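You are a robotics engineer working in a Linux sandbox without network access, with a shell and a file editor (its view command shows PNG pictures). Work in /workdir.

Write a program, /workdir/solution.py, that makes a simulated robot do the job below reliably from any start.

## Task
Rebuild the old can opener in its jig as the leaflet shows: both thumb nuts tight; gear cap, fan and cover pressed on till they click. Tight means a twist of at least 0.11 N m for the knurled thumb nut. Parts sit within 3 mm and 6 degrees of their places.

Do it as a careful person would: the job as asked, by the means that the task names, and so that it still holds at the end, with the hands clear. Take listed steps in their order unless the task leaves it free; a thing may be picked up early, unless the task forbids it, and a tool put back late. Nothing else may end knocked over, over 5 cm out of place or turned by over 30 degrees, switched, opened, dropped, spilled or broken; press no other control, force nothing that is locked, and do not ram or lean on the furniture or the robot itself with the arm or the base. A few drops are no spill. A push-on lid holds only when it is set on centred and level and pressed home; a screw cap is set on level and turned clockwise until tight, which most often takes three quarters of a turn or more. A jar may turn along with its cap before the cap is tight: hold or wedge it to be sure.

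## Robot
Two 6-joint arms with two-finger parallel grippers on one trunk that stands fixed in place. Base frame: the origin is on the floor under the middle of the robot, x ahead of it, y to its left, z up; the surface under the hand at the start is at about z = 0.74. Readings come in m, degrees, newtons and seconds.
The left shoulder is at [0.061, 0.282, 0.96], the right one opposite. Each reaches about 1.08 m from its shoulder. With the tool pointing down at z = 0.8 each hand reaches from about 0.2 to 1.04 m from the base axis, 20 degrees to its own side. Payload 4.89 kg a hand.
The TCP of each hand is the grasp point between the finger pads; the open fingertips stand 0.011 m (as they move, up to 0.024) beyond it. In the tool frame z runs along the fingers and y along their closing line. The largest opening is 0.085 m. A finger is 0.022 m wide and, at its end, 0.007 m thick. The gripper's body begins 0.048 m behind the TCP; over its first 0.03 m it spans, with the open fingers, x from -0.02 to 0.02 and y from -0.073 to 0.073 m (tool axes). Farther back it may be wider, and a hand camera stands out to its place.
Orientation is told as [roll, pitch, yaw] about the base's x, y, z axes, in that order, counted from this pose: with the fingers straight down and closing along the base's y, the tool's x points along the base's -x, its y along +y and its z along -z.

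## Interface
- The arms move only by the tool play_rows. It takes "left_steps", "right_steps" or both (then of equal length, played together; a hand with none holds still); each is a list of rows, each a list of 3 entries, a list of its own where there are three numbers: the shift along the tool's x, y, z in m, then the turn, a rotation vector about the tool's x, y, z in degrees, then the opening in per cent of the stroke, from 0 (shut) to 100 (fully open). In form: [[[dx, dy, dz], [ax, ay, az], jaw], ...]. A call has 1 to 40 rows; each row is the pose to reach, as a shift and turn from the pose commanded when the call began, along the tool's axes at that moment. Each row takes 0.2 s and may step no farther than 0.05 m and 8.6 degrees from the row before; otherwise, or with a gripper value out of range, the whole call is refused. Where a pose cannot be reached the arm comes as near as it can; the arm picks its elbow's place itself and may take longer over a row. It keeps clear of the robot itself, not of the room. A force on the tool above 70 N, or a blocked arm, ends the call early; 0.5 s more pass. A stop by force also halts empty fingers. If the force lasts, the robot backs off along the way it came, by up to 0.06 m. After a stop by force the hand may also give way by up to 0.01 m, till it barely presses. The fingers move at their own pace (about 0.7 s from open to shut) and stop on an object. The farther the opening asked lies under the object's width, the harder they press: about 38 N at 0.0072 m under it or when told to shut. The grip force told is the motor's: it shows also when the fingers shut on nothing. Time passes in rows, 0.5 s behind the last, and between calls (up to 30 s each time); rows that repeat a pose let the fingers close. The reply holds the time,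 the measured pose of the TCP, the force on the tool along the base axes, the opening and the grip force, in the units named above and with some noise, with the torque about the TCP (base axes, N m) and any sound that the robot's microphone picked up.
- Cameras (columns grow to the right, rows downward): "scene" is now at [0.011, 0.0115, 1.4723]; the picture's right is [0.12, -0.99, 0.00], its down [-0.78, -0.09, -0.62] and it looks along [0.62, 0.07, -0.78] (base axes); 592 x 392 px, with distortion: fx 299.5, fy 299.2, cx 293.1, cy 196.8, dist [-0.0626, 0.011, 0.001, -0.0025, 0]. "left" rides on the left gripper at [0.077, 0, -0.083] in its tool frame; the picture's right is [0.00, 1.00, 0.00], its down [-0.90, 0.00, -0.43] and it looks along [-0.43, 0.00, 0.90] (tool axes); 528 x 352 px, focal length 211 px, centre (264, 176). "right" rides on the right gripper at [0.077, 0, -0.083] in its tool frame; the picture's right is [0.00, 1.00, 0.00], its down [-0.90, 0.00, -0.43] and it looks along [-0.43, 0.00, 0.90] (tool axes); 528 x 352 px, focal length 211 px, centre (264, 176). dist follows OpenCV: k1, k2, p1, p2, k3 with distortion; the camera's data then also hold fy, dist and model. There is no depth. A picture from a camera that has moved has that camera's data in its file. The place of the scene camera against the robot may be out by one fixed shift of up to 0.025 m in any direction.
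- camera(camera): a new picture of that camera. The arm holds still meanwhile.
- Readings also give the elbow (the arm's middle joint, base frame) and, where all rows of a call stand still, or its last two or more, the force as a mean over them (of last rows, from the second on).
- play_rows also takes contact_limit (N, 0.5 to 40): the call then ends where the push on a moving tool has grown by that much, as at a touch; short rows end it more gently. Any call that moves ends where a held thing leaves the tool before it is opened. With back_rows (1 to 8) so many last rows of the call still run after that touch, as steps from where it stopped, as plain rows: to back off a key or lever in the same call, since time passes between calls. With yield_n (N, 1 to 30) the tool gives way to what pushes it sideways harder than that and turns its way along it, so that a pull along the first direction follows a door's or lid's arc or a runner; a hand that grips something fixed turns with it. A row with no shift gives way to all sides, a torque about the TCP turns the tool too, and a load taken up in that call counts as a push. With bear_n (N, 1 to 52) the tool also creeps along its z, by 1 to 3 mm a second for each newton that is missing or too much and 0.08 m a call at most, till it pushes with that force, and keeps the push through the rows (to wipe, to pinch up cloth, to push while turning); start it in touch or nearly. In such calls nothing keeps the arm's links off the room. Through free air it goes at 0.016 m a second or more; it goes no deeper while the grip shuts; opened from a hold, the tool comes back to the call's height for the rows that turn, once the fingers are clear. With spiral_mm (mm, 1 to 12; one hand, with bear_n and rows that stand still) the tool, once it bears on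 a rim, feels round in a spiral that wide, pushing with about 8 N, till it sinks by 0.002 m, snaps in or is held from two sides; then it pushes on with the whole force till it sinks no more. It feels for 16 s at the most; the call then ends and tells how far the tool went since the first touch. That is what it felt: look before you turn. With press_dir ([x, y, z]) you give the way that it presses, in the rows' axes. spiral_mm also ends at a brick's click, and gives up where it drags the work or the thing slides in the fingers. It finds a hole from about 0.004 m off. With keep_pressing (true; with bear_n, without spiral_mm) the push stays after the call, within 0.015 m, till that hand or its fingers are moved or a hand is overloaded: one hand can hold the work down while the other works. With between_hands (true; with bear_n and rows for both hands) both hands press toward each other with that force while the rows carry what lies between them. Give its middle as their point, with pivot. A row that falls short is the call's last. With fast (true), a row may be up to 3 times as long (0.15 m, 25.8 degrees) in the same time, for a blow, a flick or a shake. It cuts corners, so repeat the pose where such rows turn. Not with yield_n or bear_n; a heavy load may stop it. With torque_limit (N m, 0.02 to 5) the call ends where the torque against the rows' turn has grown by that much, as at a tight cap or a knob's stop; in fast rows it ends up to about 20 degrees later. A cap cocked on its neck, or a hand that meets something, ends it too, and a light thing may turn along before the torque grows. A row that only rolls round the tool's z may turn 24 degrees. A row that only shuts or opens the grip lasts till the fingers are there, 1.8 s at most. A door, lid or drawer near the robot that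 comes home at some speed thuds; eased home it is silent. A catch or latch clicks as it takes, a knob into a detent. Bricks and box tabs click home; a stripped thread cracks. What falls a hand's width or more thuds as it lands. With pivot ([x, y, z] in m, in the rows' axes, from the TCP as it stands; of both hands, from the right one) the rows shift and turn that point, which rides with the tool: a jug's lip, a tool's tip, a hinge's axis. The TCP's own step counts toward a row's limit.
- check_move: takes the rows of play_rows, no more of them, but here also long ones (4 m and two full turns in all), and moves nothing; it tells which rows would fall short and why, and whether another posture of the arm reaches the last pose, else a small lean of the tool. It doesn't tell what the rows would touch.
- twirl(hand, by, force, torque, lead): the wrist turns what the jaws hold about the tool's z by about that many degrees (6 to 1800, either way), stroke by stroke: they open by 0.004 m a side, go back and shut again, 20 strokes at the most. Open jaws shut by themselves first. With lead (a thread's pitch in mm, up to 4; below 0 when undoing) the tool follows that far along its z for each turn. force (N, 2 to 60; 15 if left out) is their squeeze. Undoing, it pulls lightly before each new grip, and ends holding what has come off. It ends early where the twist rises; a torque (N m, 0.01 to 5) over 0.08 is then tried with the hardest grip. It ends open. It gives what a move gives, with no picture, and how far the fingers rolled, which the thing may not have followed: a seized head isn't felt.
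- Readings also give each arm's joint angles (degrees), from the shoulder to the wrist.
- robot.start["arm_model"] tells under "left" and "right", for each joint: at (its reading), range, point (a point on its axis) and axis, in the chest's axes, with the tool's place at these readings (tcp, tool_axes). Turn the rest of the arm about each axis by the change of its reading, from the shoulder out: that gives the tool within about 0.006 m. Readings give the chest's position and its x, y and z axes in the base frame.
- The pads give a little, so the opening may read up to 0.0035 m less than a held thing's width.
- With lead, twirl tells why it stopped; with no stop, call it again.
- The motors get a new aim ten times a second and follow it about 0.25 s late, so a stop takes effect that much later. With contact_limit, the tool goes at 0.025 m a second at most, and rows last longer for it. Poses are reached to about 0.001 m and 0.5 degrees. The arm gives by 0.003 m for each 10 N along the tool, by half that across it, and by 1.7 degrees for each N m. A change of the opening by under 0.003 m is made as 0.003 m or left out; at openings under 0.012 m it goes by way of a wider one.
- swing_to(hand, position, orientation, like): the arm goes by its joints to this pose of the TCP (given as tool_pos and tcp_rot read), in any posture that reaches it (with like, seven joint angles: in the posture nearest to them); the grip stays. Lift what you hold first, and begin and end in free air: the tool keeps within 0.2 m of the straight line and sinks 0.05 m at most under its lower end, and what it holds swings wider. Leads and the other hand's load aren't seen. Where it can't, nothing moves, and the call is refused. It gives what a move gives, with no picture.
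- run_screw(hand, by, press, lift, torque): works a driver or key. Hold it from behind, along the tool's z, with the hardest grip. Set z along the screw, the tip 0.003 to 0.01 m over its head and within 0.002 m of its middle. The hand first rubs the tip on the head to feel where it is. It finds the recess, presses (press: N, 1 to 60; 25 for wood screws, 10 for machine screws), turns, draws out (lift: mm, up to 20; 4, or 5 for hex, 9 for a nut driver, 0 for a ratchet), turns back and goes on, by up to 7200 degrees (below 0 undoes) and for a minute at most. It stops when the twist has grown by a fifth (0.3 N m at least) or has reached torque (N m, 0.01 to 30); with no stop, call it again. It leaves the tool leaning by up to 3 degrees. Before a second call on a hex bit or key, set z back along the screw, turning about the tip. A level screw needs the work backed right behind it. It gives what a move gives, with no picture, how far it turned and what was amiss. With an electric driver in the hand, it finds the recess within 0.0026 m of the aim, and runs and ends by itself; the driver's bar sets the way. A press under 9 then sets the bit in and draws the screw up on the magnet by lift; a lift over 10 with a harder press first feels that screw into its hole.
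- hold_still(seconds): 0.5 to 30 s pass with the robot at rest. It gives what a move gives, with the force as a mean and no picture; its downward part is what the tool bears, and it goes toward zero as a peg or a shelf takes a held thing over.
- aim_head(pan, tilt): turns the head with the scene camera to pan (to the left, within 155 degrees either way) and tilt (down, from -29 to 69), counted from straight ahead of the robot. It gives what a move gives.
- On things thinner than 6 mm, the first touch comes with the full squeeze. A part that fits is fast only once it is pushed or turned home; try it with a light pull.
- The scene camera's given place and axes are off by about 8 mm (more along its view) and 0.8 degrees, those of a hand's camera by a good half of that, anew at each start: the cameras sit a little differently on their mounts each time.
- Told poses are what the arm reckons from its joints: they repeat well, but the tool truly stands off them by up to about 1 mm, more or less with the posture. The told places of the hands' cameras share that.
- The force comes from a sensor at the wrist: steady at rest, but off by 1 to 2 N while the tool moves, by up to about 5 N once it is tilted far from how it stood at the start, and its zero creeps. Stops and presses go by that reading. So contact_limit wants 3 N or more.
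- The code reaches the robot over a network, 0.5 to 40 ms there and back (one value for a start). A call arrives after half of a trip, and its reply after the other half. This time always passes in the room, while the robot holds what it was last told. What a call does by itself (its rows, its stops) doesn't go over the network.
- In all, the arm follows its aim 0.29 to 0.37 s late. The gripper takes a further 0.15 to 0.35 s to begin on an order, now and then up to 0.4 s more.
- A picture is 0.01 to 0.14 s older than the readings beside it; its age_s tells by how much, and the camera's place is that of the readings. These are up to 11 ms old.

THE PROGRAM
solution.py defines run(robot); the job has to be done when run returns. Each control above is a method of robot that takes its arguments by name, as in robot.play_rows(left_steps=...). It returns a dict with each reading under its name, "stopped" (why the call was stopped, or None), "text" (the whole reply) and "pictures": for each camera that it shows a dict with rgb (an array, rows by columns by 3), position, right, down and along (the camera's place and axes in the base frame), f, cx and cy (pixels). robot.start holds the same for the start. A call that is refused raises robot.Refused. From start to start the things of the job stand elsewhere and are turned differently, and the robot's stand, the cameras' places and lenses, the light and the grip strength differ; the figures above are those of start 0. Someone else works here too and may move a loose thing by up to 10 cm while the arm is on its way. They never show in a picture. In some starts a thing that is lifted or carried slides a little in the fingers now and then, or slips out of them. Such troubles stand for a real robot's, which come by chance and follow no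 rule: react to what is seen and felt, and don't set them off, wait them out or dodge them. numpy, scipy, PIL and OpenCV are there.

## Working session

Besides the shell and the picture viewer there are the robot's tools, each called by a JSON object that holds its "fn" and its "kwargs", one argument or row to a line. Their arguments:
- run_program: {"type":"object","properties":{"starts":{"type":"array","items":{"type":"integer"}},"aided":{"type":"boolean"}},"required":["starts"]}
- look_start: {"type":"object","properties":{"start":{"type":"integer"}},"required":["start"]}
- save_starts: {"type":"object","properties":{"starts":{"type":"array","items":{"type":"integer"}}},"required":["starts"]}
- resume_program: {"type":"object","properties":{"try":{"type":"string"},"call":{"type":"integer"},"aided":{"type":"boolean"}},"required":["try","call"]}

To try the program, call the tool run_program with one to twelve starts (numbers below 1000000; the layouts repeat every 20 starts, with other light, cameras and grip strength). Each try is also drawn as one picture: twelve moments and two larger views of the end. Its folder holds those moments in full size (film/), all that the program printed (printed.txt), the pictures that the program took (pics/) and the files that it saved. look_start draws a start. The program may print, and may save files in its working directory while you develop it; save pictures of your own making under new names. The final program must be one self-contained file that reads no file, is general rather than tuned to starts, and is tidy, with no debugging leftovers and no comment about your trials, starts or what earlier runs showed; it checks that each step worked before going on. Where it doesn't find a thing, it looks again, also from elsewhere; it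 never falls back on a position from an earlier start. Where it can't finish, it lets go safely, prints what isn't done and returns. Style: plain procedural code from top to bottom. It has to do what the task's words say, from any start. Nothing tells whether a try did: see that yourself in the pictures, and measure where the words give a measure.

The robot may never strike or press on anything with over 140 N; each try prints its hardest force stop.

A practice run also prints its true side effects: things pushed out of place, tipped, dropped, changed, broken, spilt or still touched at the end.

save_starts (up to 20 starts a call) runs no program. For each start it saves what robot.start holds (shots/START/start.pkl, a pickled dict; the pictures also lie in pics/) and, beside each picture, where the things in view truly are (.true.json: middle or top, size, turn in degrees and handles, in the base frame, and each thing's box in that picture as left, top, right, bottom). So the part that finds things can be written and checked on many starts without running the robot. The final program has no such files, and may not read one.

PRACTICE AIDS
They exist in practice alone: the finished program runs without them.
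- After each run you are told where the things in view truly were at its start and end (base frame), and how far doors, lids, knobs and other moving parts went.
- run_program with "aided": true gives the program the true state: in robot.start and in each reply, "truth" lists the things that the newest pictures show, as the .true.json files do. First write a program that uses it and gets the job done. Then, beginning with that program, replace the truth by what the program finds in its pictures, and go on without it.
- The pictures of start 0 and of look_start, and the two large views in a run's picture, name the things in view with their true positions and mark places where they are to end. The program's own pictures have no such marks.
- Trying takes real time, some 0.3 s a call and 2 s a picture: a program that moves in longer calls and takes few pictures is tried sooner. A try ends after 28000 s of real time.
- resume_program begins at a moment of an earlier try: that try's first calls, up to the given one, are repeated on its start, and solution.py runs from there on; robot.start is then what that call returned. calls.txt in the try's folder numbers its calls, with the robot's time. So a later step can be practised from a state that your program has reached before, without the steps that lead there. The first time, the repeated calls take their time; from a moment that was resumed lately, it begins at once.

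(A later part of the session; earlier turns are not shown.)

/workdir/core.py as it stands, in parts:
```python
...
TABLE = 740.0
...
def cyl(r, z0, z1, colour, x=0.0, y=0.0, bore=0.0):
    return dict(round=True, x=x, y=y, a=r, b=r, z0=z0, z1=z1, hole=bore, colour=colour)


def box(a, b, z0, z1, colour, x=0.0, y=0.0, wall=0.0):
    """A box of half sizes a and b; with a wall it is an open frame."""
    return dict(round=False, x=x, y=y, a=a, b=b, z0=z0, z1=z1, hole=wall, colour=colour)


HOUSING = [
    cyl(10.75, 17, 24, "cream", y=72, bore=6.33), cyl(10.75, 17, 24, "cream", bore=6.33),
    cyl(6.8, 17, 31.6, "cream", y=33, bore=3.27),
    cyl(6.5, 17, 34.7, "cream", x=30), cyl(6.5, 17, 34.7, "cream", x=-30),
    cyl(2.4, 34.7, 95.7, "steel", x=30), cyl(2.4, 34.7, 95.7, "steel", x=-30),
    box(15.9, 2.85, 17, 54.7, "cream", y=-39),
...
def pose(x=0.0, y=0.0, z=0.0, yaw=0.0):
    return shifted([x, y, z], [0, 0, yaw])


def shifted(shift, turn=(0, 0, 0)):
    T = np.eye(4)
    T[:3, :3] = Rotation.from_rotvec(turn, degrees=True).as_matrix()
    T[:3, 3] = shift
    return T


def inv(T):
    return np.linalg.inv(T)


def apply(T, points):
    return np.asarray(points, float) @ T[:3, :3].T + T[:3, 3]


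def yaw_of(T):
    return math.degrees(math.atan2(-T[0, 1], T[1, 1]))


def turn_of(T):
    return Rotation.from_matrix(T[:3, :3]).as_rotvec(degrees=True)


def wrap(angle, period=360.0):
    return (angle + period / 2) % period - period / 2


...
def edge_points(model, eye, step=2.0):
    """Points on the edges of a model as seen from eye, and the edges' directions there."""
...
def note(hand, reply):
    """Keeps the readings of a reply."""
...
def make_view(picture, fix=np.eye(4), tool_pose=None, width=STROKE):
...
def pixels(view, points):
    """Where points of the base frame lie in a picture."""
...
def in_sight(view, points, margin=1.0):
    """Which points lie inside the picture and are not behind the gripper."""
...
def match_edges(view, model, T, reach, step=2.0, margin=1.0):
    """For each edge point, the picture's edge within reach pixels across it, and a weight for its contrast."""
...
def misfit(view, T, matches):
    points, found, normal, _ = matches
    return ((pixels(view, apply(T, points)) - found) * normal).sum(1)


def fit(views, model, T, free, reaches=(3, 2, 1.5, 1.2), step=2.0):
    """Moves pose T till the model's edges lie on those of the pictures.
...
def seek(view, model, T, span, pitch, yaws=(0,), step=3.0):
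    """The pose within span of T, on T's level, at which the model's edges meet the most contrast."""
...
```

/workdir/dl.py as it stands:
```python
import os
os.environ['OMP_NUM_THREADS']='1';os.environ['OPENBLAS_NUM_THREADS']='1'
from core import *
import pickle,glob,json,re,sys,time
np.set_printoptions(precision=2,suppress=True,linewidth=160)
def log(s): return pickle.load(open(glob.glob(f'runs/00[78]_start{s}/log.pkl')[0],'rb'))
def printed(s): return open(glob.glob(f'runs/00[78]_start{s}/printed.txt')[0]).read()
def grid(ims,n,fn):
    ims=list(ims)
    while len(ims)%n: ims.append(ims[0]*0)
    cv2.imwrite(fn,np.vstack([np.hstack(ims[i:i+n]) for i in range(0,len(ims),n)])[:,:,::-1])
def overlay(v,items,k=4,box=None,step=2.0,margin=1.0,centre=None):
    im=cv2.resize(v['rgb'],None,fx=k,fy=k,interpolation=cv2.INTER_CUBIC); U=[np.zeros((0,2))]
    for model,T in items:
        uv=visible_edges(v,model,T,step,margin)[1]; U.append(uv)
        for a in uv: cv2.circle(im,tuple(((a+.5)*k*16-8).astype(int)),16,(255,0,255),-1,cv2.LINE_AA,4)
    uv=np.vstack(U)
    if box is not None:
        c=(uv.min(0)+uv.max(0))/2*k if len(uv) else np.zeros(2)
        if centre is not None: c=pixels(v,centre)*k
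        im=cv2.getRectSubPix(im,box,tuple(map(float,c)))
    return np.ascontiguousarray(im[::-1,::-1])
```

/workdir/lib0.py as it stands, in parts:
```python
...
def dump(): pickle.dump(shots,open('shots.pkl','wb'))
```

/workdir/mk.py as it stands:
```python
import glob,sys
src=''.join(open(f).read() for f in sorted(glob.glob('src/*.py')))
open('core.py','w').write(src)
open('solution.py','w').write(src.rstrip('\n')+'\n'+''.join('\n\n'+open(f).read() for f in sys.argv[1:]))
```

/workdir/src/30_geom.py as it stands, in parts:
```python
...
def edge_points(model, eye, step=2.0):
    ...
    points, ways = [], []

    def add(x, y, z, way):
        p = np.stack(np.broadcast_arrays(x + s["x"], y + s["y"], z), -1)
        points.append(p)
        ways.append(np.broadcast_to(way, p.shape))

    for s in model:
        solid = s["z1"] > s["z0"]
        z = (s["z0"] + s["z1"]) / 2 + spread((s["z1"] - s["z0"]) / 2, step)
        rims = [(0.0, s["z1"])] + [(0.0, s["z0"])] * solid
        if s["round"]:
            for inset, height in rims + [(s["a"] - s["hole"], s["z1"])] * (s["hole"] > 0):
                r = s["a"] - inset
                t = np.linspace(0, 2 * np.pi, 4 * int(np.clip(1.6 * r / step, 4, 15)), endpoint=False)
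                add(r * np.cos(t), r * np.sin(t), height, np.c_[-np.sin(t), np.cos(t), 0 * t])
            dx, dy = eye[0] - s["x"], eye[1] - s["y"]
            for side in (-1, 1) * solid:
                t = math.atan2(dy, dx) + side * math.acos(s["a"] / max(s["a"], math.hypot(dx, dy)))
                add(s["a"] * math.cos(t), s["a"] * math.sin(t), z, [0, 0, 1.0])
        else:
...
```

View /workdir/v/b.png

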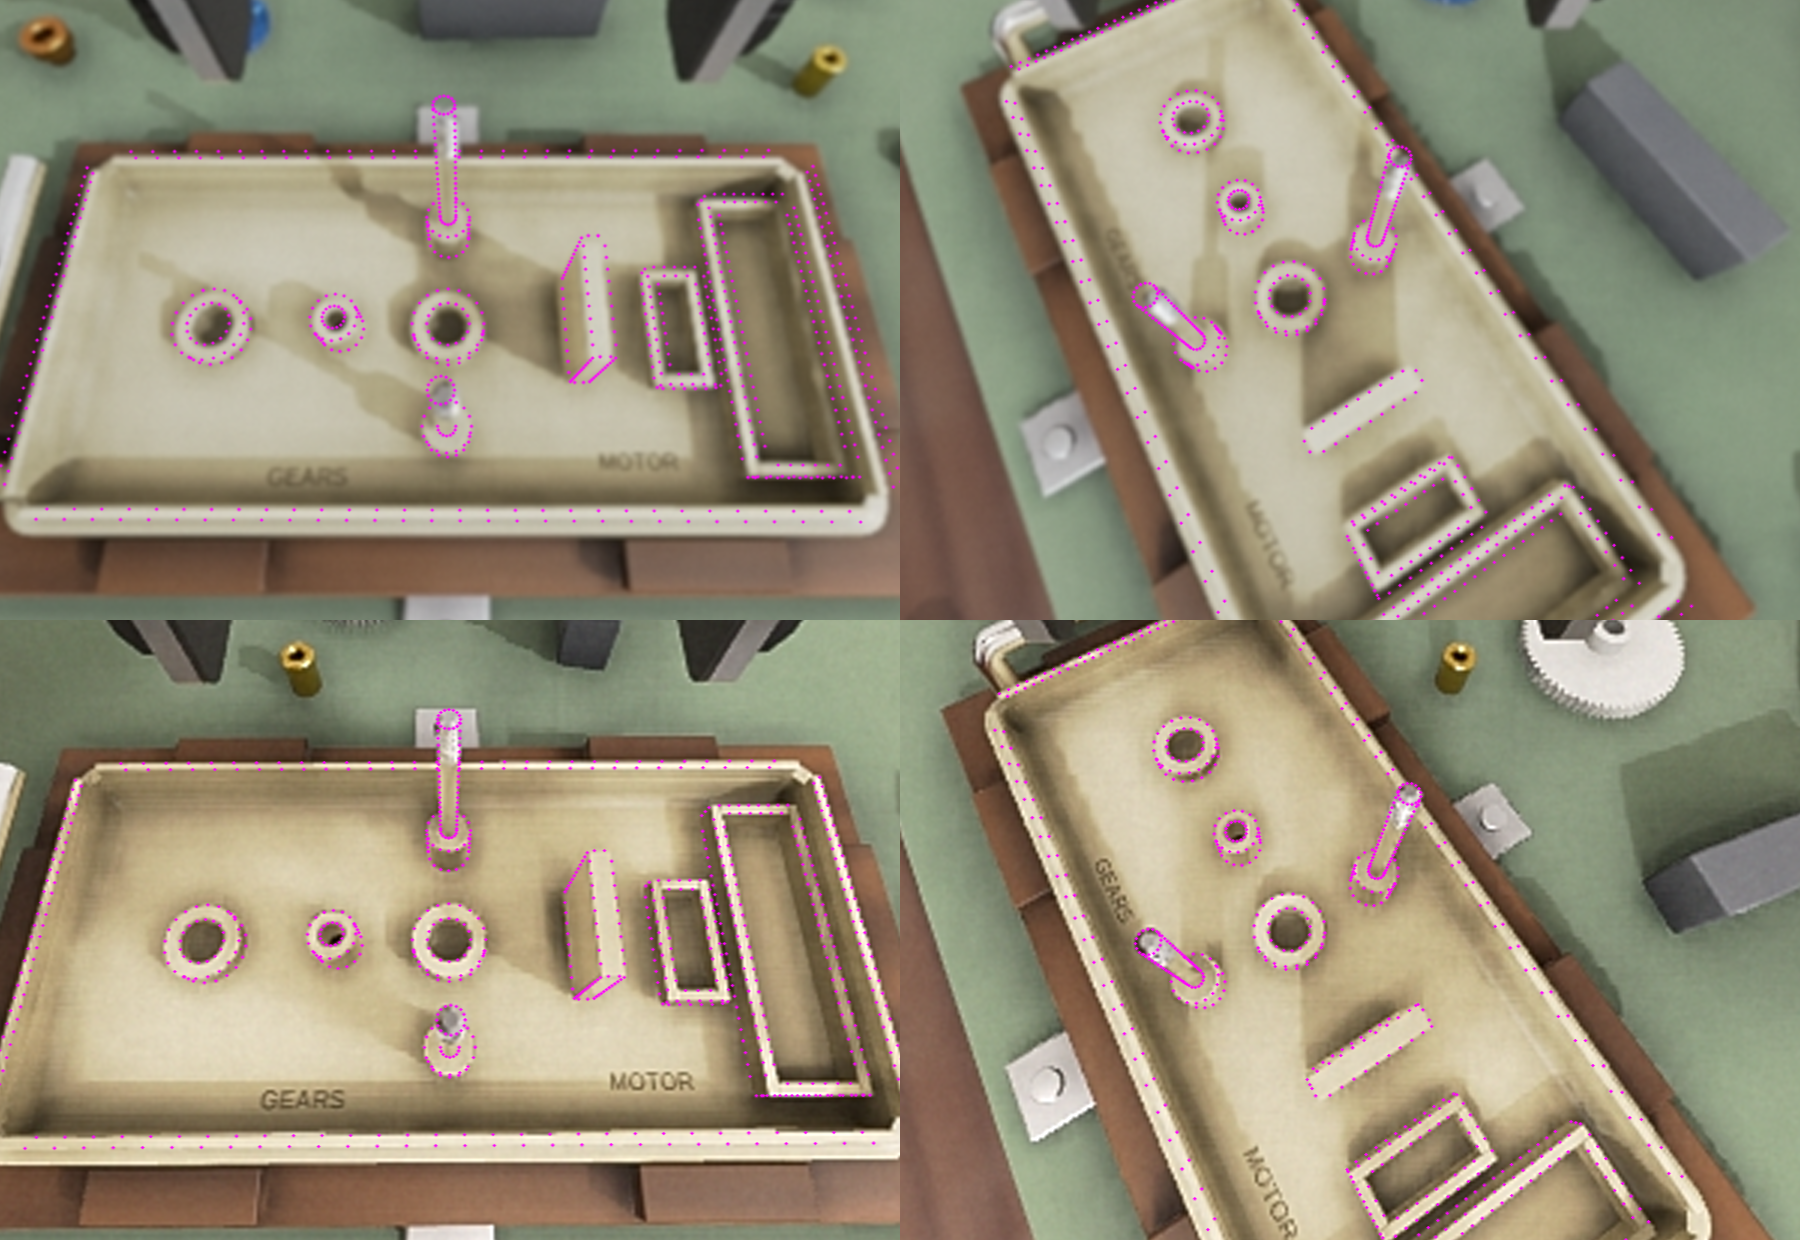

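```bash
cd /workdir && cat > src/55_cal.py <<'EOF'
def calibrate(hand, views, housing):
    """Finds how the hand's camera truly sits, and the housing's pose, from several pictures of the housing."""
    scale = np.array([4, 4, 4, 0.5, 0.5, 0.5, 10, 10, 3.0])
    x = np.zeros(9)

    def at(x):
        v = x * scale
        for view in views:
            view["T"] = view["told"] @ shifted(v[:3], v[3:6])
        return housing @ pose(v[6], v[7], 0, v[8])

    def errors(x):
        T = at(x)
        return np.concatenate([misfit(view, T, m) for view, m in zip(views, matches)])

    for span, reach in ((12, 1.5), (3, 1.5), (0, 1.5), (0, 1.2)):
        T = at(x)
        matches = []
        for view in views:
            own = T
            if span:
                ray = (view["T"][:3, 3] - T[:3, 3]) / (view["T"][2, 3] - T[2, 3])
                tries = [seek(view, HOUSING, shifted(ray * dz) @ T, span, span / 8, step=5)
                         for dz in np.linspace(-1.25, 1.25, 11) * span]
                own = fit([view], HOUSING, max(tries, key=lambda t: t[1])[0], (2, 2, 2, 1, 1, 1), (2.5, 2, 1.5))
            matches.append(match_edges(view, HOUSING, own, reach))
        contrast = np.concatenate([m[3] for m in matches])
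        for k in range(4):
            r = errors(x)
            J = np.stack([errors(x + 1e-3 * e) - r for e in np.eye(9)], 1) * 1e3
            w = contrast / (1 + (r / (0.35 * reach + span / (k + 1) ** 2)) ** 2)
            x = x - np.linalg.solve(J.T @ (J * w[:, None]) + np.eye(9), J.T @ (w * r) + x)
    hand["camera_fix"] = shifted(*np.split((x * scale)[:6], 2))
    return at(x), float(np.median(abs(errors(x)[contrast > 0.3])))


EOF
python3 mk.py
cat > tcal.py <<'EOF'
from dl import *
out={}
M0=np.eye(4); M0[:3,:3]=Rotation.from_matrix(np.array([[0,1,0],[-.9,0,-.43],[-.43,0,.9]]).T).as_matrix(); M0[:3,3]=[77,0,-83]
mode=sys.argv[1]; R=[]
for s in range(20):
    Lg=log(s); res={}; line=f'{s} '
    for name in ('right','left'):
        E=[e for e in Lg if e['hand']==name]; E=[E[i] for i in (0,1,2,3,4,7,8)]
        V=[make_view(e['pic'],np.eye(4),e['tool'],e['width']) for e in E]
        if mode=='tool':
            for v in V: v['told']=v['tool']@M0
        t=V[1]['tool']; H=pose(t[0,3]-35,t[1,3],TABLE); hand={}
        t0=time.time(); H,r=calibrate(hand,V,H); F=hand['camera_fix']
        res[name]=(F,H); R.append([r,wrap(H[0,3]-10,50),wrap(H[1,3],50),yaw_of(H)])
        line+=f'{name[0]} {H[:2,3]} {yaw_of(H):.2f} {F[:3,3].round(1)} {turn_of(F)} {r:.2f} | '
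    if mode=='told': print(line)
    out[s]=res
print(mode,np.mean(R,0),np.std(R,0),np.median(R,0),time.time()-t0)
pickle.dump(out,open(f'cals_{mode}.pkl','wb'))
EOF
python3 tcal.py told > o1 & python3 tcal.py tool > o2; wait; cat o1 o2
```

```text
0 r [609.76   0.38] 0.03 [ 2.3  0.9 -0.4] [ 0.14 -0.4   0.03] 0.21 | l [610.91  -0.18] 0.07 [-3.2 -6.4 -5.4] [-0.1  -0.35  0.11] 0.26 | 
1 r [609.15 100.42] 0.06 [-2.3  3.9 10.4] [-0.06  0.27  0.01] 0.22 | l [609.98  99.87] -0.05 [-3.6  1.4 -3.8] [0.3  0.25 0.18] 0.36 | 
2 r [659.96  99.91] -0.06 [-3.5 -1.2  0. ] [-0.4   0.92  0.13] 0.25 | l [660.3   99.81] 0.03 [-0.2 -0.6 -1.6] [-0.21  0.34 -0.3 ] 0.36 | 
3 r [660.17 100.59] 0.06 [ -2.5  -4.9 -11.9] [-0.9  -0.21 -0.34] 0.20 | l [659.51  99.75] 0.02 [ 1.7 -3.2 -5.4] [ 0.21  0.4  -0.1 ] 0.29 | 
4 r [660.35  -0.69] -0.01 [2.6 2.1 0.7] [-0.32 -0.3   0.72] 0.22 | l [659.34   0.53] -0.00 [ 4.1  0.  -1.4] [-0.22 -0.14  0.06] 0.23 | 
5 r [709.13  50.38] 0.05 [ 1.2  0.3 -6.4] [0.01 0.06 0.3 ] 0.25 | l [709.91  50.08] 0.01 [-3.4  2.7  7.2] [ 0.13 -0.24 -0.  ] 0.28 | 
6 r [710.05 100.29] -0.05 [ 0.4  4.  -5.1] [-0.31 -0.19  0.31] 0.26 | l [709.94  99.49] -0.06 [ 1.2 -2.   6.4] [ 0.05  0.21 -0.19] 0.29 | 
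7 r [758.59   0.31] 0.05 [-3.1 -0.8  8.5] [-0.25  0.54 -0.34] 0.23 | l [759.71  -0.33] 0.01 [-3.4  2.5  3.7] [0.19 0.29 0.29] 0.36 | 
8 r [660.31  -0.37] -0.02 [-2.5 -2.2  9. ] [-0.16  0.21 -0.05] 0.23 | l [660.02   0.1 ] 0.04 [-4.3 -2.3  2.2] [ 0.02 -0.33  0.07] 0.22 | 
9 r [659.57 100.26] 0.06 [-0.6  0.9  6.6] [-0.08 -0.13  0.12] 0.35 | l [659.86  99.81] 0.02 [0.2 4.9 5.4] [-0.33  0.12 -0.6 ] 0.25 | 
10 r [660.56  -1.76] -0.08 [  1.2  -0.5 -10. ] [-0.11 -0.07  0.02] 0.36 | l [660.13  -0.67] 0.02 [-0.5 -4.3 -1.1] [-0.   -0.01  0.08] 0.25 | 
11 r [610.07  50.69] -0.01 [-0.5  2.3 -1.7] [ 0.22  0.13 -0.37] 0.29 | l [610.41  50.26] -0.00 [3.1 5.4 3.6] [-0.21 -0.22 -0.17] 0.27 | 
12 r [659.67  99.7 ] -0.01 [-0.1  0.6 -4.1] [-0.25 -0.13  0.34] 0.25 | l [659.93  99.98] -0.01 [-2.5 -0.3  1.3] [0.15 0.1  0.23] 0.21 | 
13 r [610.34  49.45] -0.13 [ 2.5 -3.   1.2] [-0.29 -0.07  0.01] 0.36 | l [610.06  49.94] 0.00 [-0.  -2.3  5. ] [-0.32  0.17  0.05] 0.21 | 
14 r [659.66  51.32] 0.14 [  4.4  -1.6 -10.5] [-0.13  0.34 -0.  ] 0.22 | l [660.28  49.57] -0.02 [-0.6  1.   4.6] [-0.1   0.02  0.12] 0.22 | 
15 r [659.95   1.51] 0.12 [ 3.3 -2.5  3.1] [ 0.45 -0.03 -0.35] 0.20 | l [660.3   -0.22] 0.02 [ 1.9  0.8 -1.1] [-0.09 -0.22  0.26] 0.20 | 
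16 r [609.08  50.43] -0.00 [-1.7  2.1  6.5] [ 0.36 -0.67 -0.14] 0.26 | l [610.35  49.66] -0.01 [0.4 0.4 4.4] [-0.24 -0.14 -0.29] 0.20 | 
17 r [611.87  -0.54] -0.07 [-4.7  4.8  1.3] [ 0.6  -0.07  0.31] 0.32 | l [609.99  -0.46] -0.06 [-1.2  3.4  1. ] [-0.11 -0.24  0.14] 0.24 | 
18 r [660.24  49.42] -0.01 [-5.5  3.4 -9.8] [0.1  0.28 0.41] 0.28 | l [660.48  50.46] -0.01 [-1.7  5.4 -2.8] [-0.25  0.06 -0.52] 0.22 | 
19 r [660.18  -0.62] -0.02 [ 0.6 -0.4 13.3] [ 0.18  0.57 -0.01] 0.30 | l [659.94  -0.2 ] 0.08 [-1.4  1.9  1.4] [ 0.05 -0.31  0.05] 0.20 | 
told [ 0.26 -0.   -0.04  0.  ] [0.05 0.54 0.57 0.05] [ 0.25  0.   -0.15 -0.  ] 5.034709215164185
tool [ 0.26 -0.03 -0.01  0.  ] [0.05 0.44 0.38 0.06] [ 0.25 -0.07 -0.02 -0.  ] 4.764017343521118
```

```bash
cd /workdir && cat >> dl.py <<'EOF'
M0=np.eye(4); M0[:3,:3]=Rotation.from_matrix(np.array([[0,1,0],[-.9,0,-.43],[-.43,0,.9]]).T).as_matrix(); M0[:3,3]=[77,0,-83]
def cals(): return pickle.load(open('cals_tool.pkl','rb'))
def views(s,C=None):
    C=C or cals(); out=[]
    for e in log(s):
        v=make_view(e['pic'],np.eye(4),e['tool'],e['width']); v['told']=e['tool']@M0; v['T']=v['told']@C[s][e['hand']][0]; v['hand']=e['hand']; v['tag']=e['tag']; v['truth']=e['truth']; out.append(v)
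    return out
def truth(s):
    D={}
    L=[t for f in glob.glob(f'shots/{s}/pics/*.true.json') for t in json.load(open(f))['things']]
    for e in log(s): L+=e['truth'] or []
    out=[]
    for t in L:
        if 'centre' not in t: continue
        if not any(o['name']==t['name'] and np.linalg.norm(np.subtract(o['centre'],t['centre']))<.004 for o in out): out.append(t)
    return out
def crop(v,P,half,size=300):
    u,w=pixels(v,np.array(P,float)); d=apply(inv(v['T']),P)[2]; half=half*v['f'][0]/d; k=size/(2*half)
    return cv2.warpAffine(v['rgb'],np.array([[-1/k,0,u+half],[0,-1/k,w+half]]),(size,size),flags=cv2.INTER_CUBIC|cv2.WARP_INVERSE_MAP)
def shots004():
    C=cals(); out=[]
    for p in pickle.load(open('runs/004_start0/shots.pkl','rb')):
        if p['cam']=='scene': continue
        h={'name':p['cam']}; r=dict(p['read']); note(h,r)
        v=make_view(p,np.eye(4),h['pose'],h['width']); v['T']=h['pose']@M0@C[0][p['cam']][0]; out.append(v)
    return out
def nearest(V,P,n):
    P=np.array(P,float)
    W=[v for v in V if apply(inv(v['T']),P)[2]>20 and in_sight(v,P[None],8)[0]]
    return sorted(W,key=lambda v:np.linalg.norm(v['T'][:3,3]-P))[:n]
EOF
cat > t1.py <<'EOF'
from dl import *
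for s in (0,1,2):
    print(s,[(t['name'],t['centre'],t['size'],t['yaw'],t.get('handles')) for t in truth(s) if any(k in t['name'] for k in ('cover','holder','fan','shaft','pin','cap'))])
print(sorted({t['name'] for s in range(20) for t in truth(s)}))
V=shots004()+views(0); ims=[]
for P,h in (((510,435,750),45),((489,36,745),16),((630,239,760),85),((630,263,780),45),((513,-266,745),28)):
    ims+=[crop(v,P,h,360) for v in nearest(V,P,4)]
grid(ims,4,'v/b.png')
EOF
python3 t1.py
```

```text
0 [('thick drive shaft', [0.629, 0.287, 0.766], [0.008, 0.008, 0.044], -89.0, None), ('thin idler pin', [0.63, 0.239, 0.767], [0.006, 0.006, 0.046], -89.0, None), ('gear retaining cap', [0.489, 0.036, 0.745], [0.016, 0.016, 0.01], 119.0, None), ('blue cooling fan', [0.513, -0.266, 0.746], [0.038, 0.038, 0.012], -81.0, None), ('can opener cover', [0.766, 0.351, 0.787], [0.236, 0.112, 0.095], -75.0, None)]
1 [('thick drive shaft', [0.597, 0.395, 0.766], [0.008, 0.008, 0.044], -105.0, None), ('gear retaining cap', [0.34, 0.311, 0.745], [0.016, 0.016, 0.01], 45.0, None), ('blue cooling fan', [0.735, -0.002, 0.746], [0.038, 0.038, 0.012], 175.0, None), ('thin idler pin', [0.584, 0.349, 0.767], [0.006, 0.006, 0.046], -105.0, None), ('can opener cover', [0.884, 0.238, 0.787], [0.236, 0.112, 0.095], 1.0, None)]
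2 [('thick drive shaft', [0.642, 0.405, 0.766], [0.008, 0.008, 0.044], -90.0, None), ('thin idler pin', [0.642, 0.357, 0.767], [0.006, 0.006, 0.046], -90.0, None), ('gear retaining cap', [0.57, 0.351, 0.745], [0.016, 0.016, 0.01], -61.0, None), ('blue cooling fan', [0.666, -0.242, 0.746], [0.038, 0.038, 0.012], -107.0, None)]
['bearing bridge', 'blue cooling fan', 'brass spacer', 'bronze bush', 'can opener cover', 'can opener shell', 'gear retaining cap', 'iron foot weight', 'knurled thumb nut', 'large drive gear', 'micro switch block', 'motor rotor', 'motor stator', 'red idler gear', 'thick drive shaft', 'thin idler pin']Traceback (most recent call last):
  File "/workdir/t1.py", line 5, in <module>
    V=shots004()+views(0); ims=[]
      ~~~~~~~~^^
  File "/workdir/dl.py", line 46, in shots004
    h={'name':p['cam']}; r=dict(p['read']); note(h,r)
                                            ~~~~^^^^^
  File "/workdir/core.py", line 145, in note
    T[:3, :3] = Rotation.from_euler("xyz", reply[name + "_tcp_rot"], degrees=True).as_matrix()
                                           ~~~~~^^^^^^^^^^^^^^^^^^^
KeyError: 'right_tcp_rot'
```

View /workdir/v/b.png

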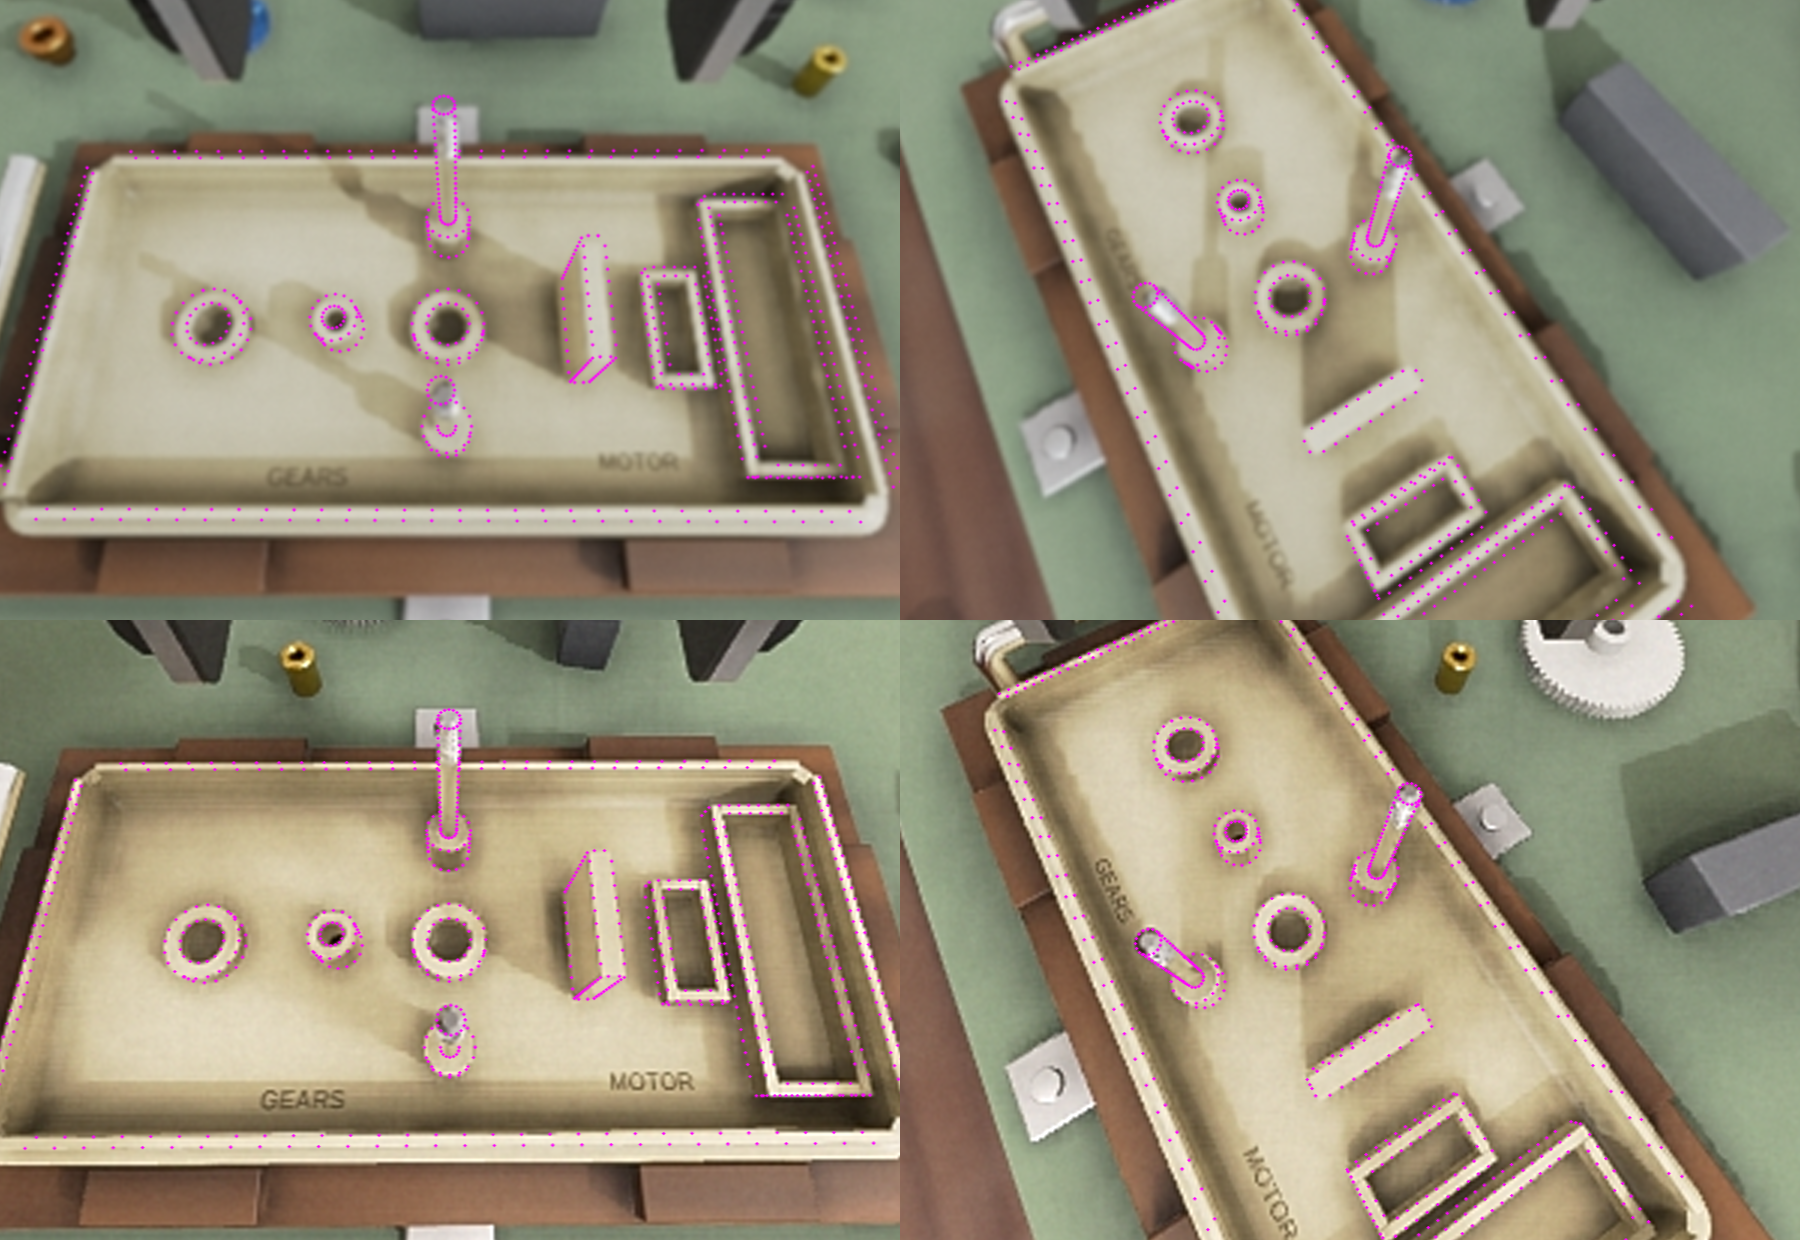

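```bash
cd /workdir && python3 - <<'EOF'
s=open('dl.py').read()
a=s.index("        h={'name':p['cam']}"); b=s.index("    return out\ndef nearest")
s=s[:a]+"        v=make_view(p,C[0][p['cam']][0]); v['tool']=v['told']@inv(M0); out.append(v)\n"+s[b:]
open('dl.py','w').write(s)
EOF
cat > t1.py <<'EOF'
from dl import *
for s in range(20):
    for t in truth(s):
        if 'shell' in t['name']: print(s,t)
V=shots004()+views(0); ims=[]
for P,h in (((510,435,750),45),((489,36,745),16),((630,239,760),85),((630,263,780),45),((513,-266,745),28)):
    ims+=[crop(v,P,h,300) for v in nearest(V,P,4)]
grid(ims,4,'v/b.png')
EOF
python3 t1.py
```

```text
3 {'name': 'can opener shell', 'centre': [0.66, 0.108, 0.794], 'size': [0.251, 0.112, 0.084], 'yaw': -90.0, 'tilt': 0, 'foot_top_z': [0.752, 0.836]}
7 {'name': 'can opener shell', 'centre': [0.76, 0.008, 0.794], 'size': [0.251, 0.112, 0.084], 'yaw': -90.0, 'tilt': 0, 'foot_top_z': [0.752, 0.836]}
8 {'name': 'can opener shell', 'centre': [0.66, 0.008, 0.794], 'size': [0.251, 0.112, 0.084], 'yaw': -90.0, 'tilt': 0, 'foot_top_z': [0.752, 0.836]}
10 {'name': 'can opener shell', 'centre': [0.66, 0.008, 0.794], 'size': [0.251, 0.112, 0.084], 'yaw': -90.0, 'tilt': 0, 'foot_top_z': [0.752, 0.836]}
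14 {'name': 'can opener shell', 'centre': [0.66, 0.058, 0.794], 'size': [0.251, 0.112, 0.084], 'yaw': -90.0, 'tilt': 0, 'foot_top_z': [0.752, 0.836]}
15 {'name': 'can opener shell', 'centre': [0.66, 0.008, 0.794], 'size': [0.251, 0.112, 0.084], 'yaw': -90.0, 'tilt': 0, 'foot_top_z': [0.752, 0.836]}
18 {'name': 'can opener shell', 'centre': [0.66, 0.058, 0.794], 'size': [0.251, 0.112, 0.084], 'yaw': -90.0, 'tilt': 0, 'foot_top_z': [0.752, 0.836]}
19 {'name': 'can opener shell', 'centre': [0.66, 0.008, 0.794], 'size': [0.251, 0.112, 0.084], 'yaw': -90.0, 'tilt': 0, 'foot_top_z': [0.752, 0.836]}
```

View /workdir/v/b.png

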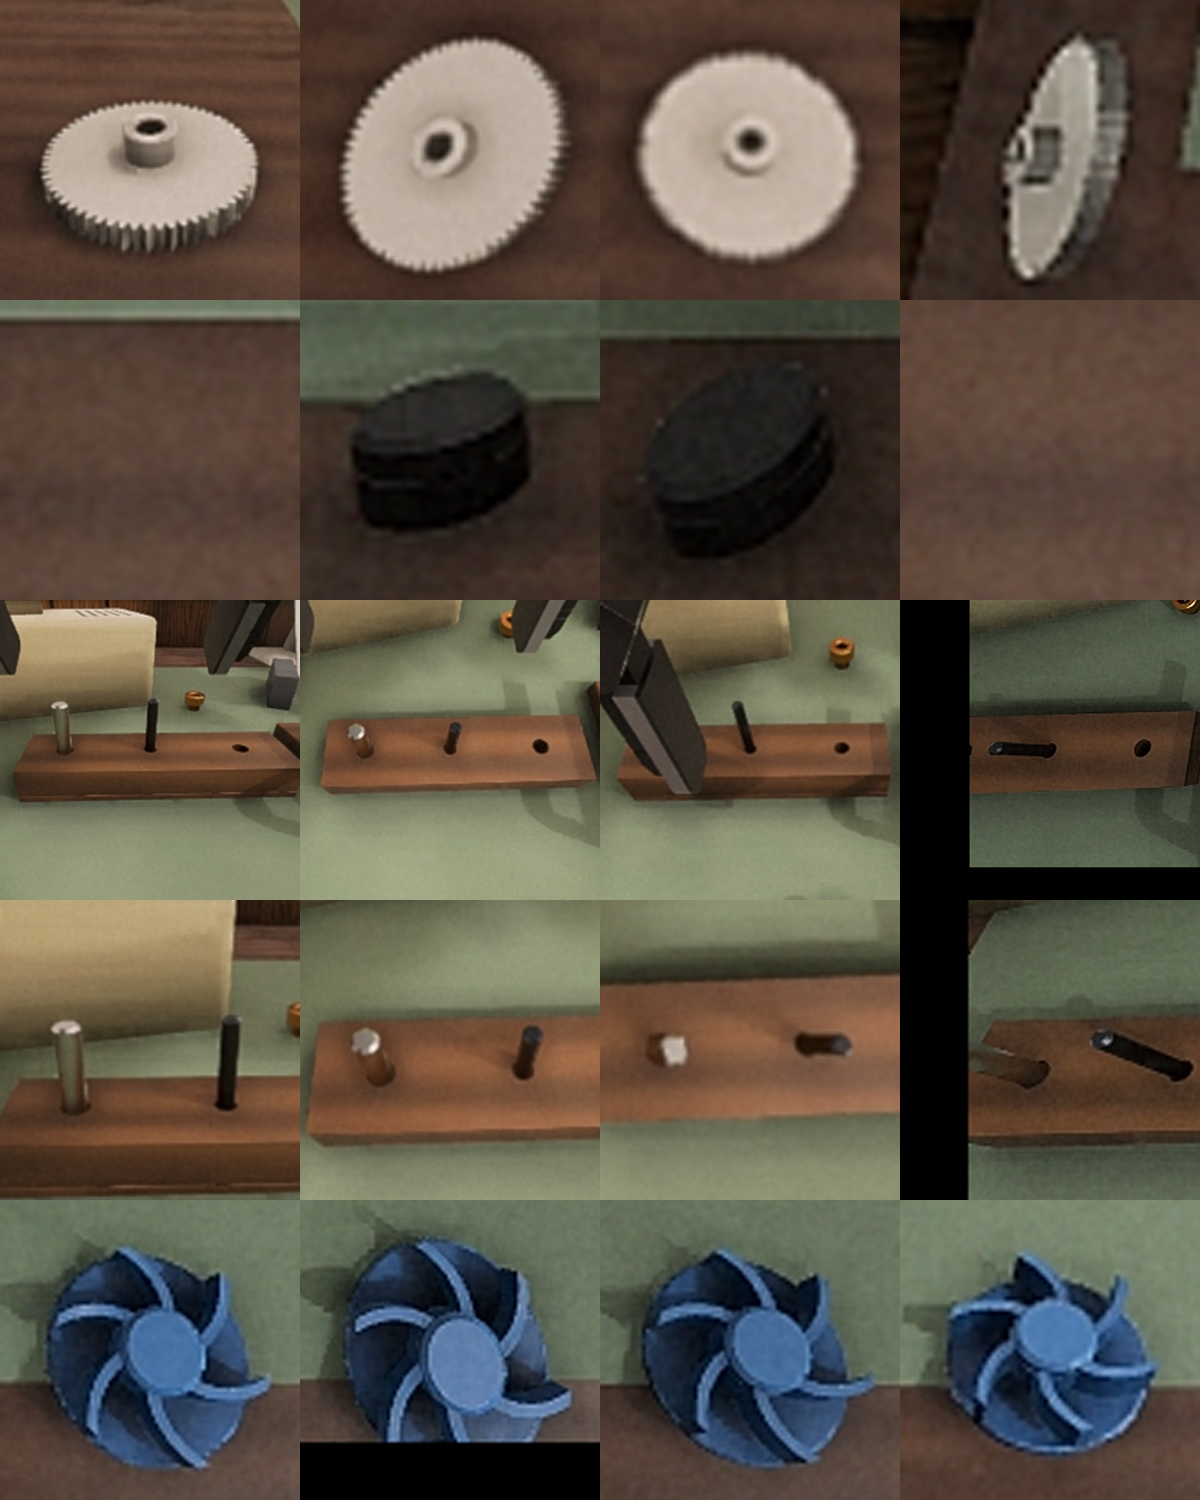

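```bash
cd /workdir && cat >> dl.py <<'EOF'
from scipy.spatial import cKDTree
def dims(cases,make,par,free=None,pfree=(3,3,0,0,0,0),reaches=(3,2.5,2,1.5,1.5,1.2,1.2),step=2.0):
    """cases: list of [views,T]"""
    par=dict(par); free=free or list(par); ax=np.eye(6)[np.array(pfree)>0]
    for reach in reaches:
        S=np.eye(len(free))/4; g=np.zeros(len(free)); m0=make(par); pert=[make({**par,k:par[k]+1e-3}) for k in free]; R=[]
        for c in cases:
            V=c[0]; c[1]=T=fit(V,m0,c[1],pfree,(reach,),step); Js=[];rs=[];ws=[]
            for v in V:
                M=match_edges(v,m0,T,reach,step)
                if not len(M[0]): continue
                eye=apply(inv(T),v['T'][:3,3]); P=edge_points(m0,eye,step)[0]; idx=cKDTree(P).query(M[0])[1]; r=misfit(v,T,M)
                cols=[]
                for m in pert:
                    Q=edge_points(m,eye,step)[0]
                    cols.append((misfit(v,T,(Q[idx],)+M[1:])-r)*1e3 if len(Q)==len(P) else 0*r)
                cols+=[(misfit(v,T@shifted(*np.split(e*1e-3,2)),M)-r)*1e3 for e in ax]
                Js.append(np.stack(cols,1)); rs.append(r); ws.append(M[3]/(1+(r/(.35*reach))**2)); R.append(r[M[3]>.3])
            if not Js: continue
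            J=np.vstack(Js); r=np.concatenate(rs); w=np.concatenate(ws); A=J.T@(J*w[:,None]); b=J.T@(w*r); n=len(free)
            K=A[:n,n:]@inv(A[n:,n:]+np.eye(len(ax))*.1); S+=A[:n,:n]-K@A[n:,:n]; g+=b[:n]-K@b[n:]
        d=-np.linalg.solve(S,g)
        for k,x in zip(free,d): par[k]+=x
    sd=np.sqrt(np.diag(inv(S)))
    print('res %.2f'%np.median(abs(np.concatenate(R))),' '.join(f'{k}={par[k]:.2f}'+('?' if s>.2 else '') for k,s in zip(free,sd)))
    return par
def tpose(t,off=0):
    return pose(t['centre'][0]*1000,t['centre'][1]*1000,TABLE,t['yaw'])@pose(off)
EOF
cat > t2.py <<'EOF'
from dl import *
c='c'
J={
'large drive gear':(dict(r=30.01,z1=8.3,rh=7.1,h=4.3,z=18.1),lambda p:[cyl(p['r'],0,p['z1'],c),cyl(p['rh'],p['z1'],p['z'],c,bore=p['h'])],0),
'gear retaining cap':(dict(r=8.01,z=10.1),lambda p:[cyl(p['r'],0,p['z'],c)],0),
'thin idler pin':(dict(a=70.1,b=15.1,z=18.1,x=0.1,d=48.1,h=4.1,r=3.01,z1=50.1,R=4.01,z2=48.2),lambda p:[box(p['a'],p['b'],0,p['z'],c,p['x']),cyl(p['r'],p['z'],p['z1'],c),cyl(p['R'],p['z'],p['z2'],c,-p['d']),cyl(p['h'],p['z'],p['z'],c,p['d'])],1),
'red idler gear':(dict(r=26.1,z1=12.1,z2=17.3,rh=7.1,h=3.3,z3=26.1,rp=9.1),lambda p:[cyl(p['r'],p['z1'],p['z2'],c),cyl(p['rh'],p['z2'],p['z3'],c,bore=p['h']),cyl(p['rp'],0,p['z1'],c)],0),
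'blue cooling fan':(dict(r=18.1,z1=2.1,rh=7.1,z=12.1),lambda p:[cyl(p['r'],0,p['z1'],c),cyl(p['rh'],p['z'],p['z'],c)],0),
}
C=cals(); cases={k:[] for k in J}
for s in range(0,20):
    V=views(s,C); tr=truth(s)
    if s==0: V+=shots004()
    for t in tr:
        if t['name'] in J:
            W=[v for v in nearest(V,np.array(t['centre'])*1000,4) if np.linalg.norm(v['T'][:3,3]-np.array(t['centre'])*1000)<340]
            W=[dict(v,truth=None) for v in W]
            if len(W)>1 and len(cases[t['name']])<10: cases[t['name']].append([W,tpose(t)])
ims=[]
for k,(par,make,yaw) in J.items():
    print(k,len(cases[k]),end=' '); par=dims(cases[k],make,par,pfree=(3,3,0,0,0,2*yaw))
    ims+=[overlay(cs[0][0],[(make(par),cs[1])],3 if yaw else 5,(420,300)) for cs in cases[k][:4]]
grid(ims,4,'v/b.png')
EOF
python3 t2.py
```

```text
large drive gear 10 Traceback (most recent call last):
  File "/workdir/t2.py", line 21, in <module>
    print(k,len(cases[k]),end=' '); par=dims(cases[k],make,par,pfree=(3,3,0,0,0,2*yaw))
                                        ~~~~^^^^^^^^^^^^^^^^^^^^^^^^^^^^^^^^^^^^^^^^^^^
  File "/workdir/dl.py", line 59, in dims
    V=c[0]; c[1]=T=fit(V,m0,c[1],pfree,(reach,),step); Js=[];rs=[];ws=[]
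                   ~~~^^^^^^^^^^^^^^^^^^^^^^^^^^^^^^^
  File "/workdir/core.py", line 293, in fit
    matches = [match_edges(view, model, at(x), reach, step) for view in views]
               ~~~~~~~~~~~^^^^^^^^^^^^^^^^^^^^^^^^^^^^^^^^^
  File "/workdir/core.py", line 262, in match_edges
    points, uv, normal = visible_edges(view, model, T, step, margin)
                         ~~~~~~~~~~~~~^^^^^^^^^^^^^^^^^^^^^^^^^^^^^^
  File "/workdir/core.py", line 250, in visible_edges
    points, ways = edge_points(model, eye, step)
                   ~~~~~~~~~~~^^^^^^^^^^^^^^^^^^
  File "/workdir/core.py", line 94, in edge_points
    rims = [(0.0, s["z1"])] + [(0.0, s["z0"])] * solid
                              ~~~~~~~~~~~~~~~~~^~~~~~~
TypeError: can't multiply sequence by non-int of type 'numpy.bool'
```

View /workdir/v/b.png

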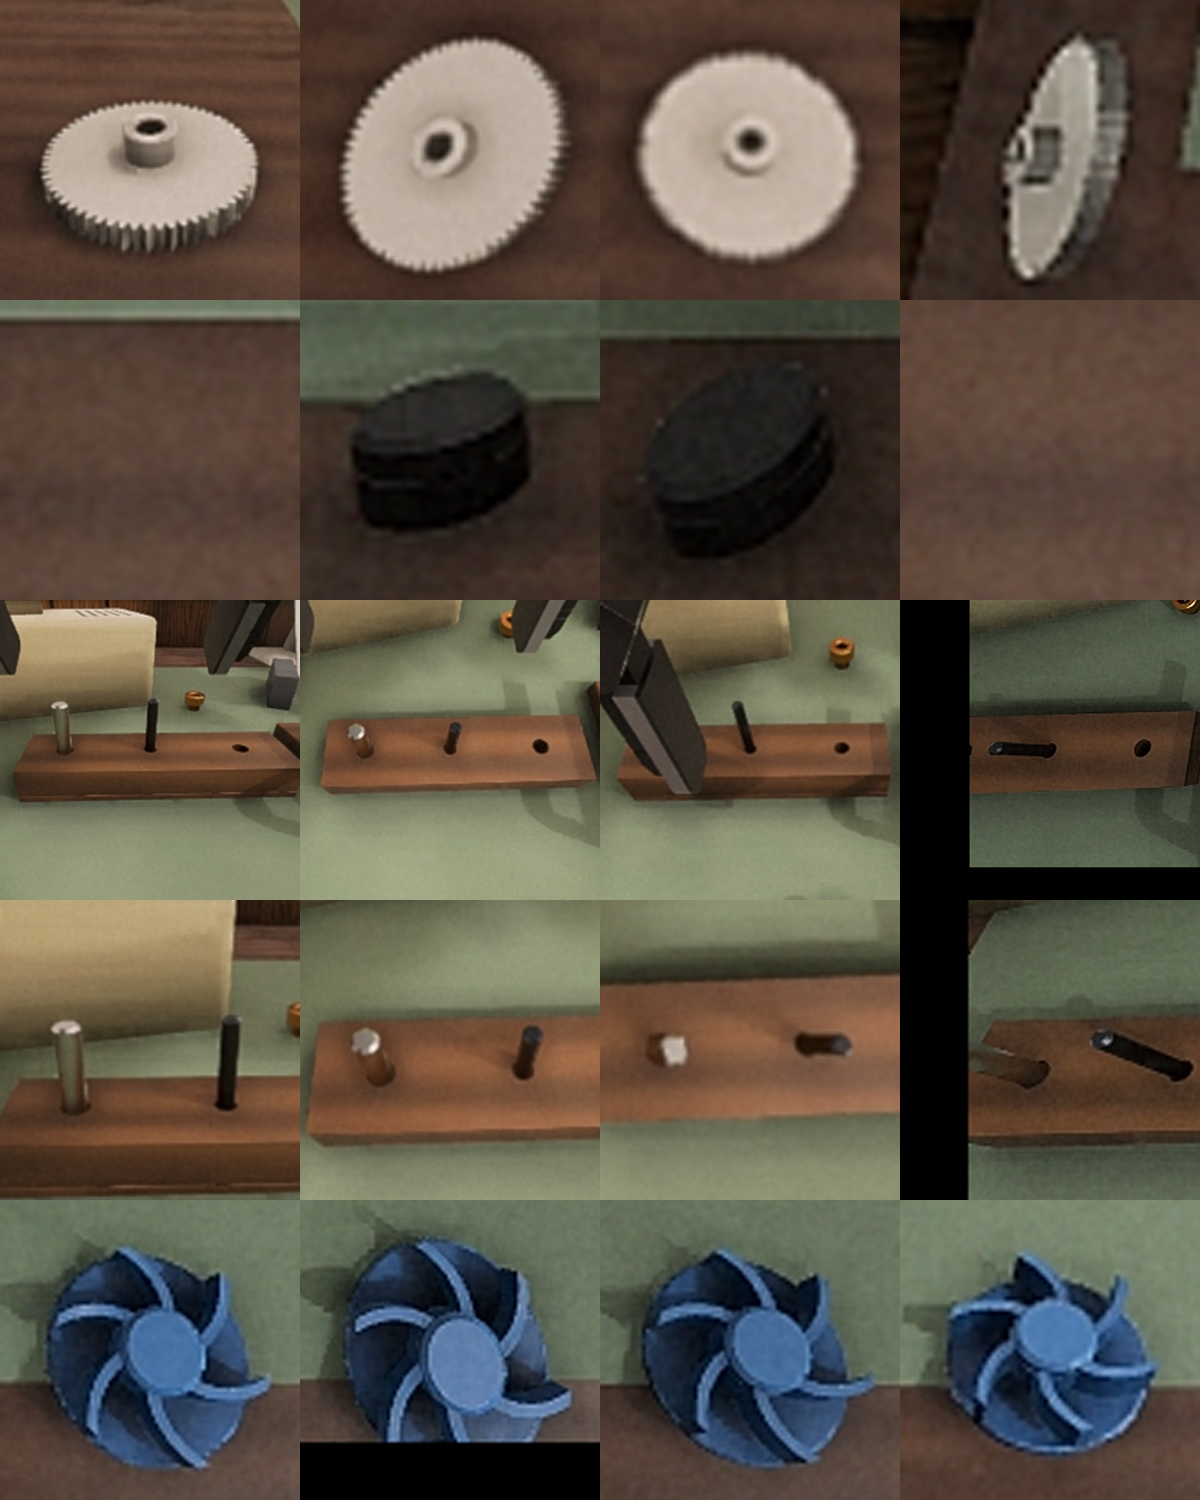

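```bash
cd /workdir && sed -i 's/        solid = s\["z1"\] > s\["z0"\]/        solid = bool(s["z1"] > s["z0"])/; s/\* (s\["hole"\] > 0):/* bool(s["hole"]):/' src/30_geom.py && python3 mk.py && python3 t2.py
cat > t1.py <<'EOF'
from dl import *
C=cals(); ims=[]
for s in range(20):
    tr=[t for t in truth(s) if 'cover' in t['name']]; H=C[s]['left'][1]
    print(s,[(np.round(np.array(t['centre'][:2])*1000-H[:2,3]),t['yaw']) for t in tr],end='; ')
V=shots004()+views(0); P=(766,351,810)
ims+=[crop(v,P,135,450) for v in nearest(V,P,12)[::2]]
grid(ims,3,'v/c.png')
EOF
python3 t1.py
```

```text
large drive gear 10 res 0.26 r=31.74 z1=8.49 rh=7.59 h=3.76 z=17.67
gear retaining cap 10 res 0.34 r=7.62 z=9.18
thin idler pin 10 res 0.40 a=71.63 b=15.59 z=19.83 x=0.59 d=47.83 h=3.37 r=2.75 z1=49.30 R=3.83 z2=47.61
red idler gear 10 res 0.24 r=27.46 z1=17.26? z2=17.20 rh=7.10 h=3.05 z3=25.98 rp=7.02
blue cooling fan 10 res 0.31 r=18.85 z1=1.59 rh=7.00 z=12.04
0 [(array([155., 351.]), -75.0)]; 1 [(array([274., 138.]), 1.0)]; 2 []; 3 [(array([261., 233.]), -107.0)]; 4 [(array([269., 214.]), 146.0)]; 5 [(array([272., 297.]), -178.0)]; 6 [(array([221., 270.]), 71.0)]; 7 [(array([258., 313.]), 15.0)]; 8 [(array([261., 203.]), -22.0)]; 9 [(array([264., 274.]), 73.0)]; 10 [(array([251., 300.]), -94.0)]; 11 []; 12 []; 13 []; 14 [(array([255., 265.]), -158.0)]; 15 [(array([280., 233.]), 107.0)]; 16 [(array([239., 257.]), 24.0)]; 17 [(array([269., 316.]), -33.0)]; 18 [(array([262., 267.]), 83.0)]; 19 [(array([299., 217.]), -78.0)]; 
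```

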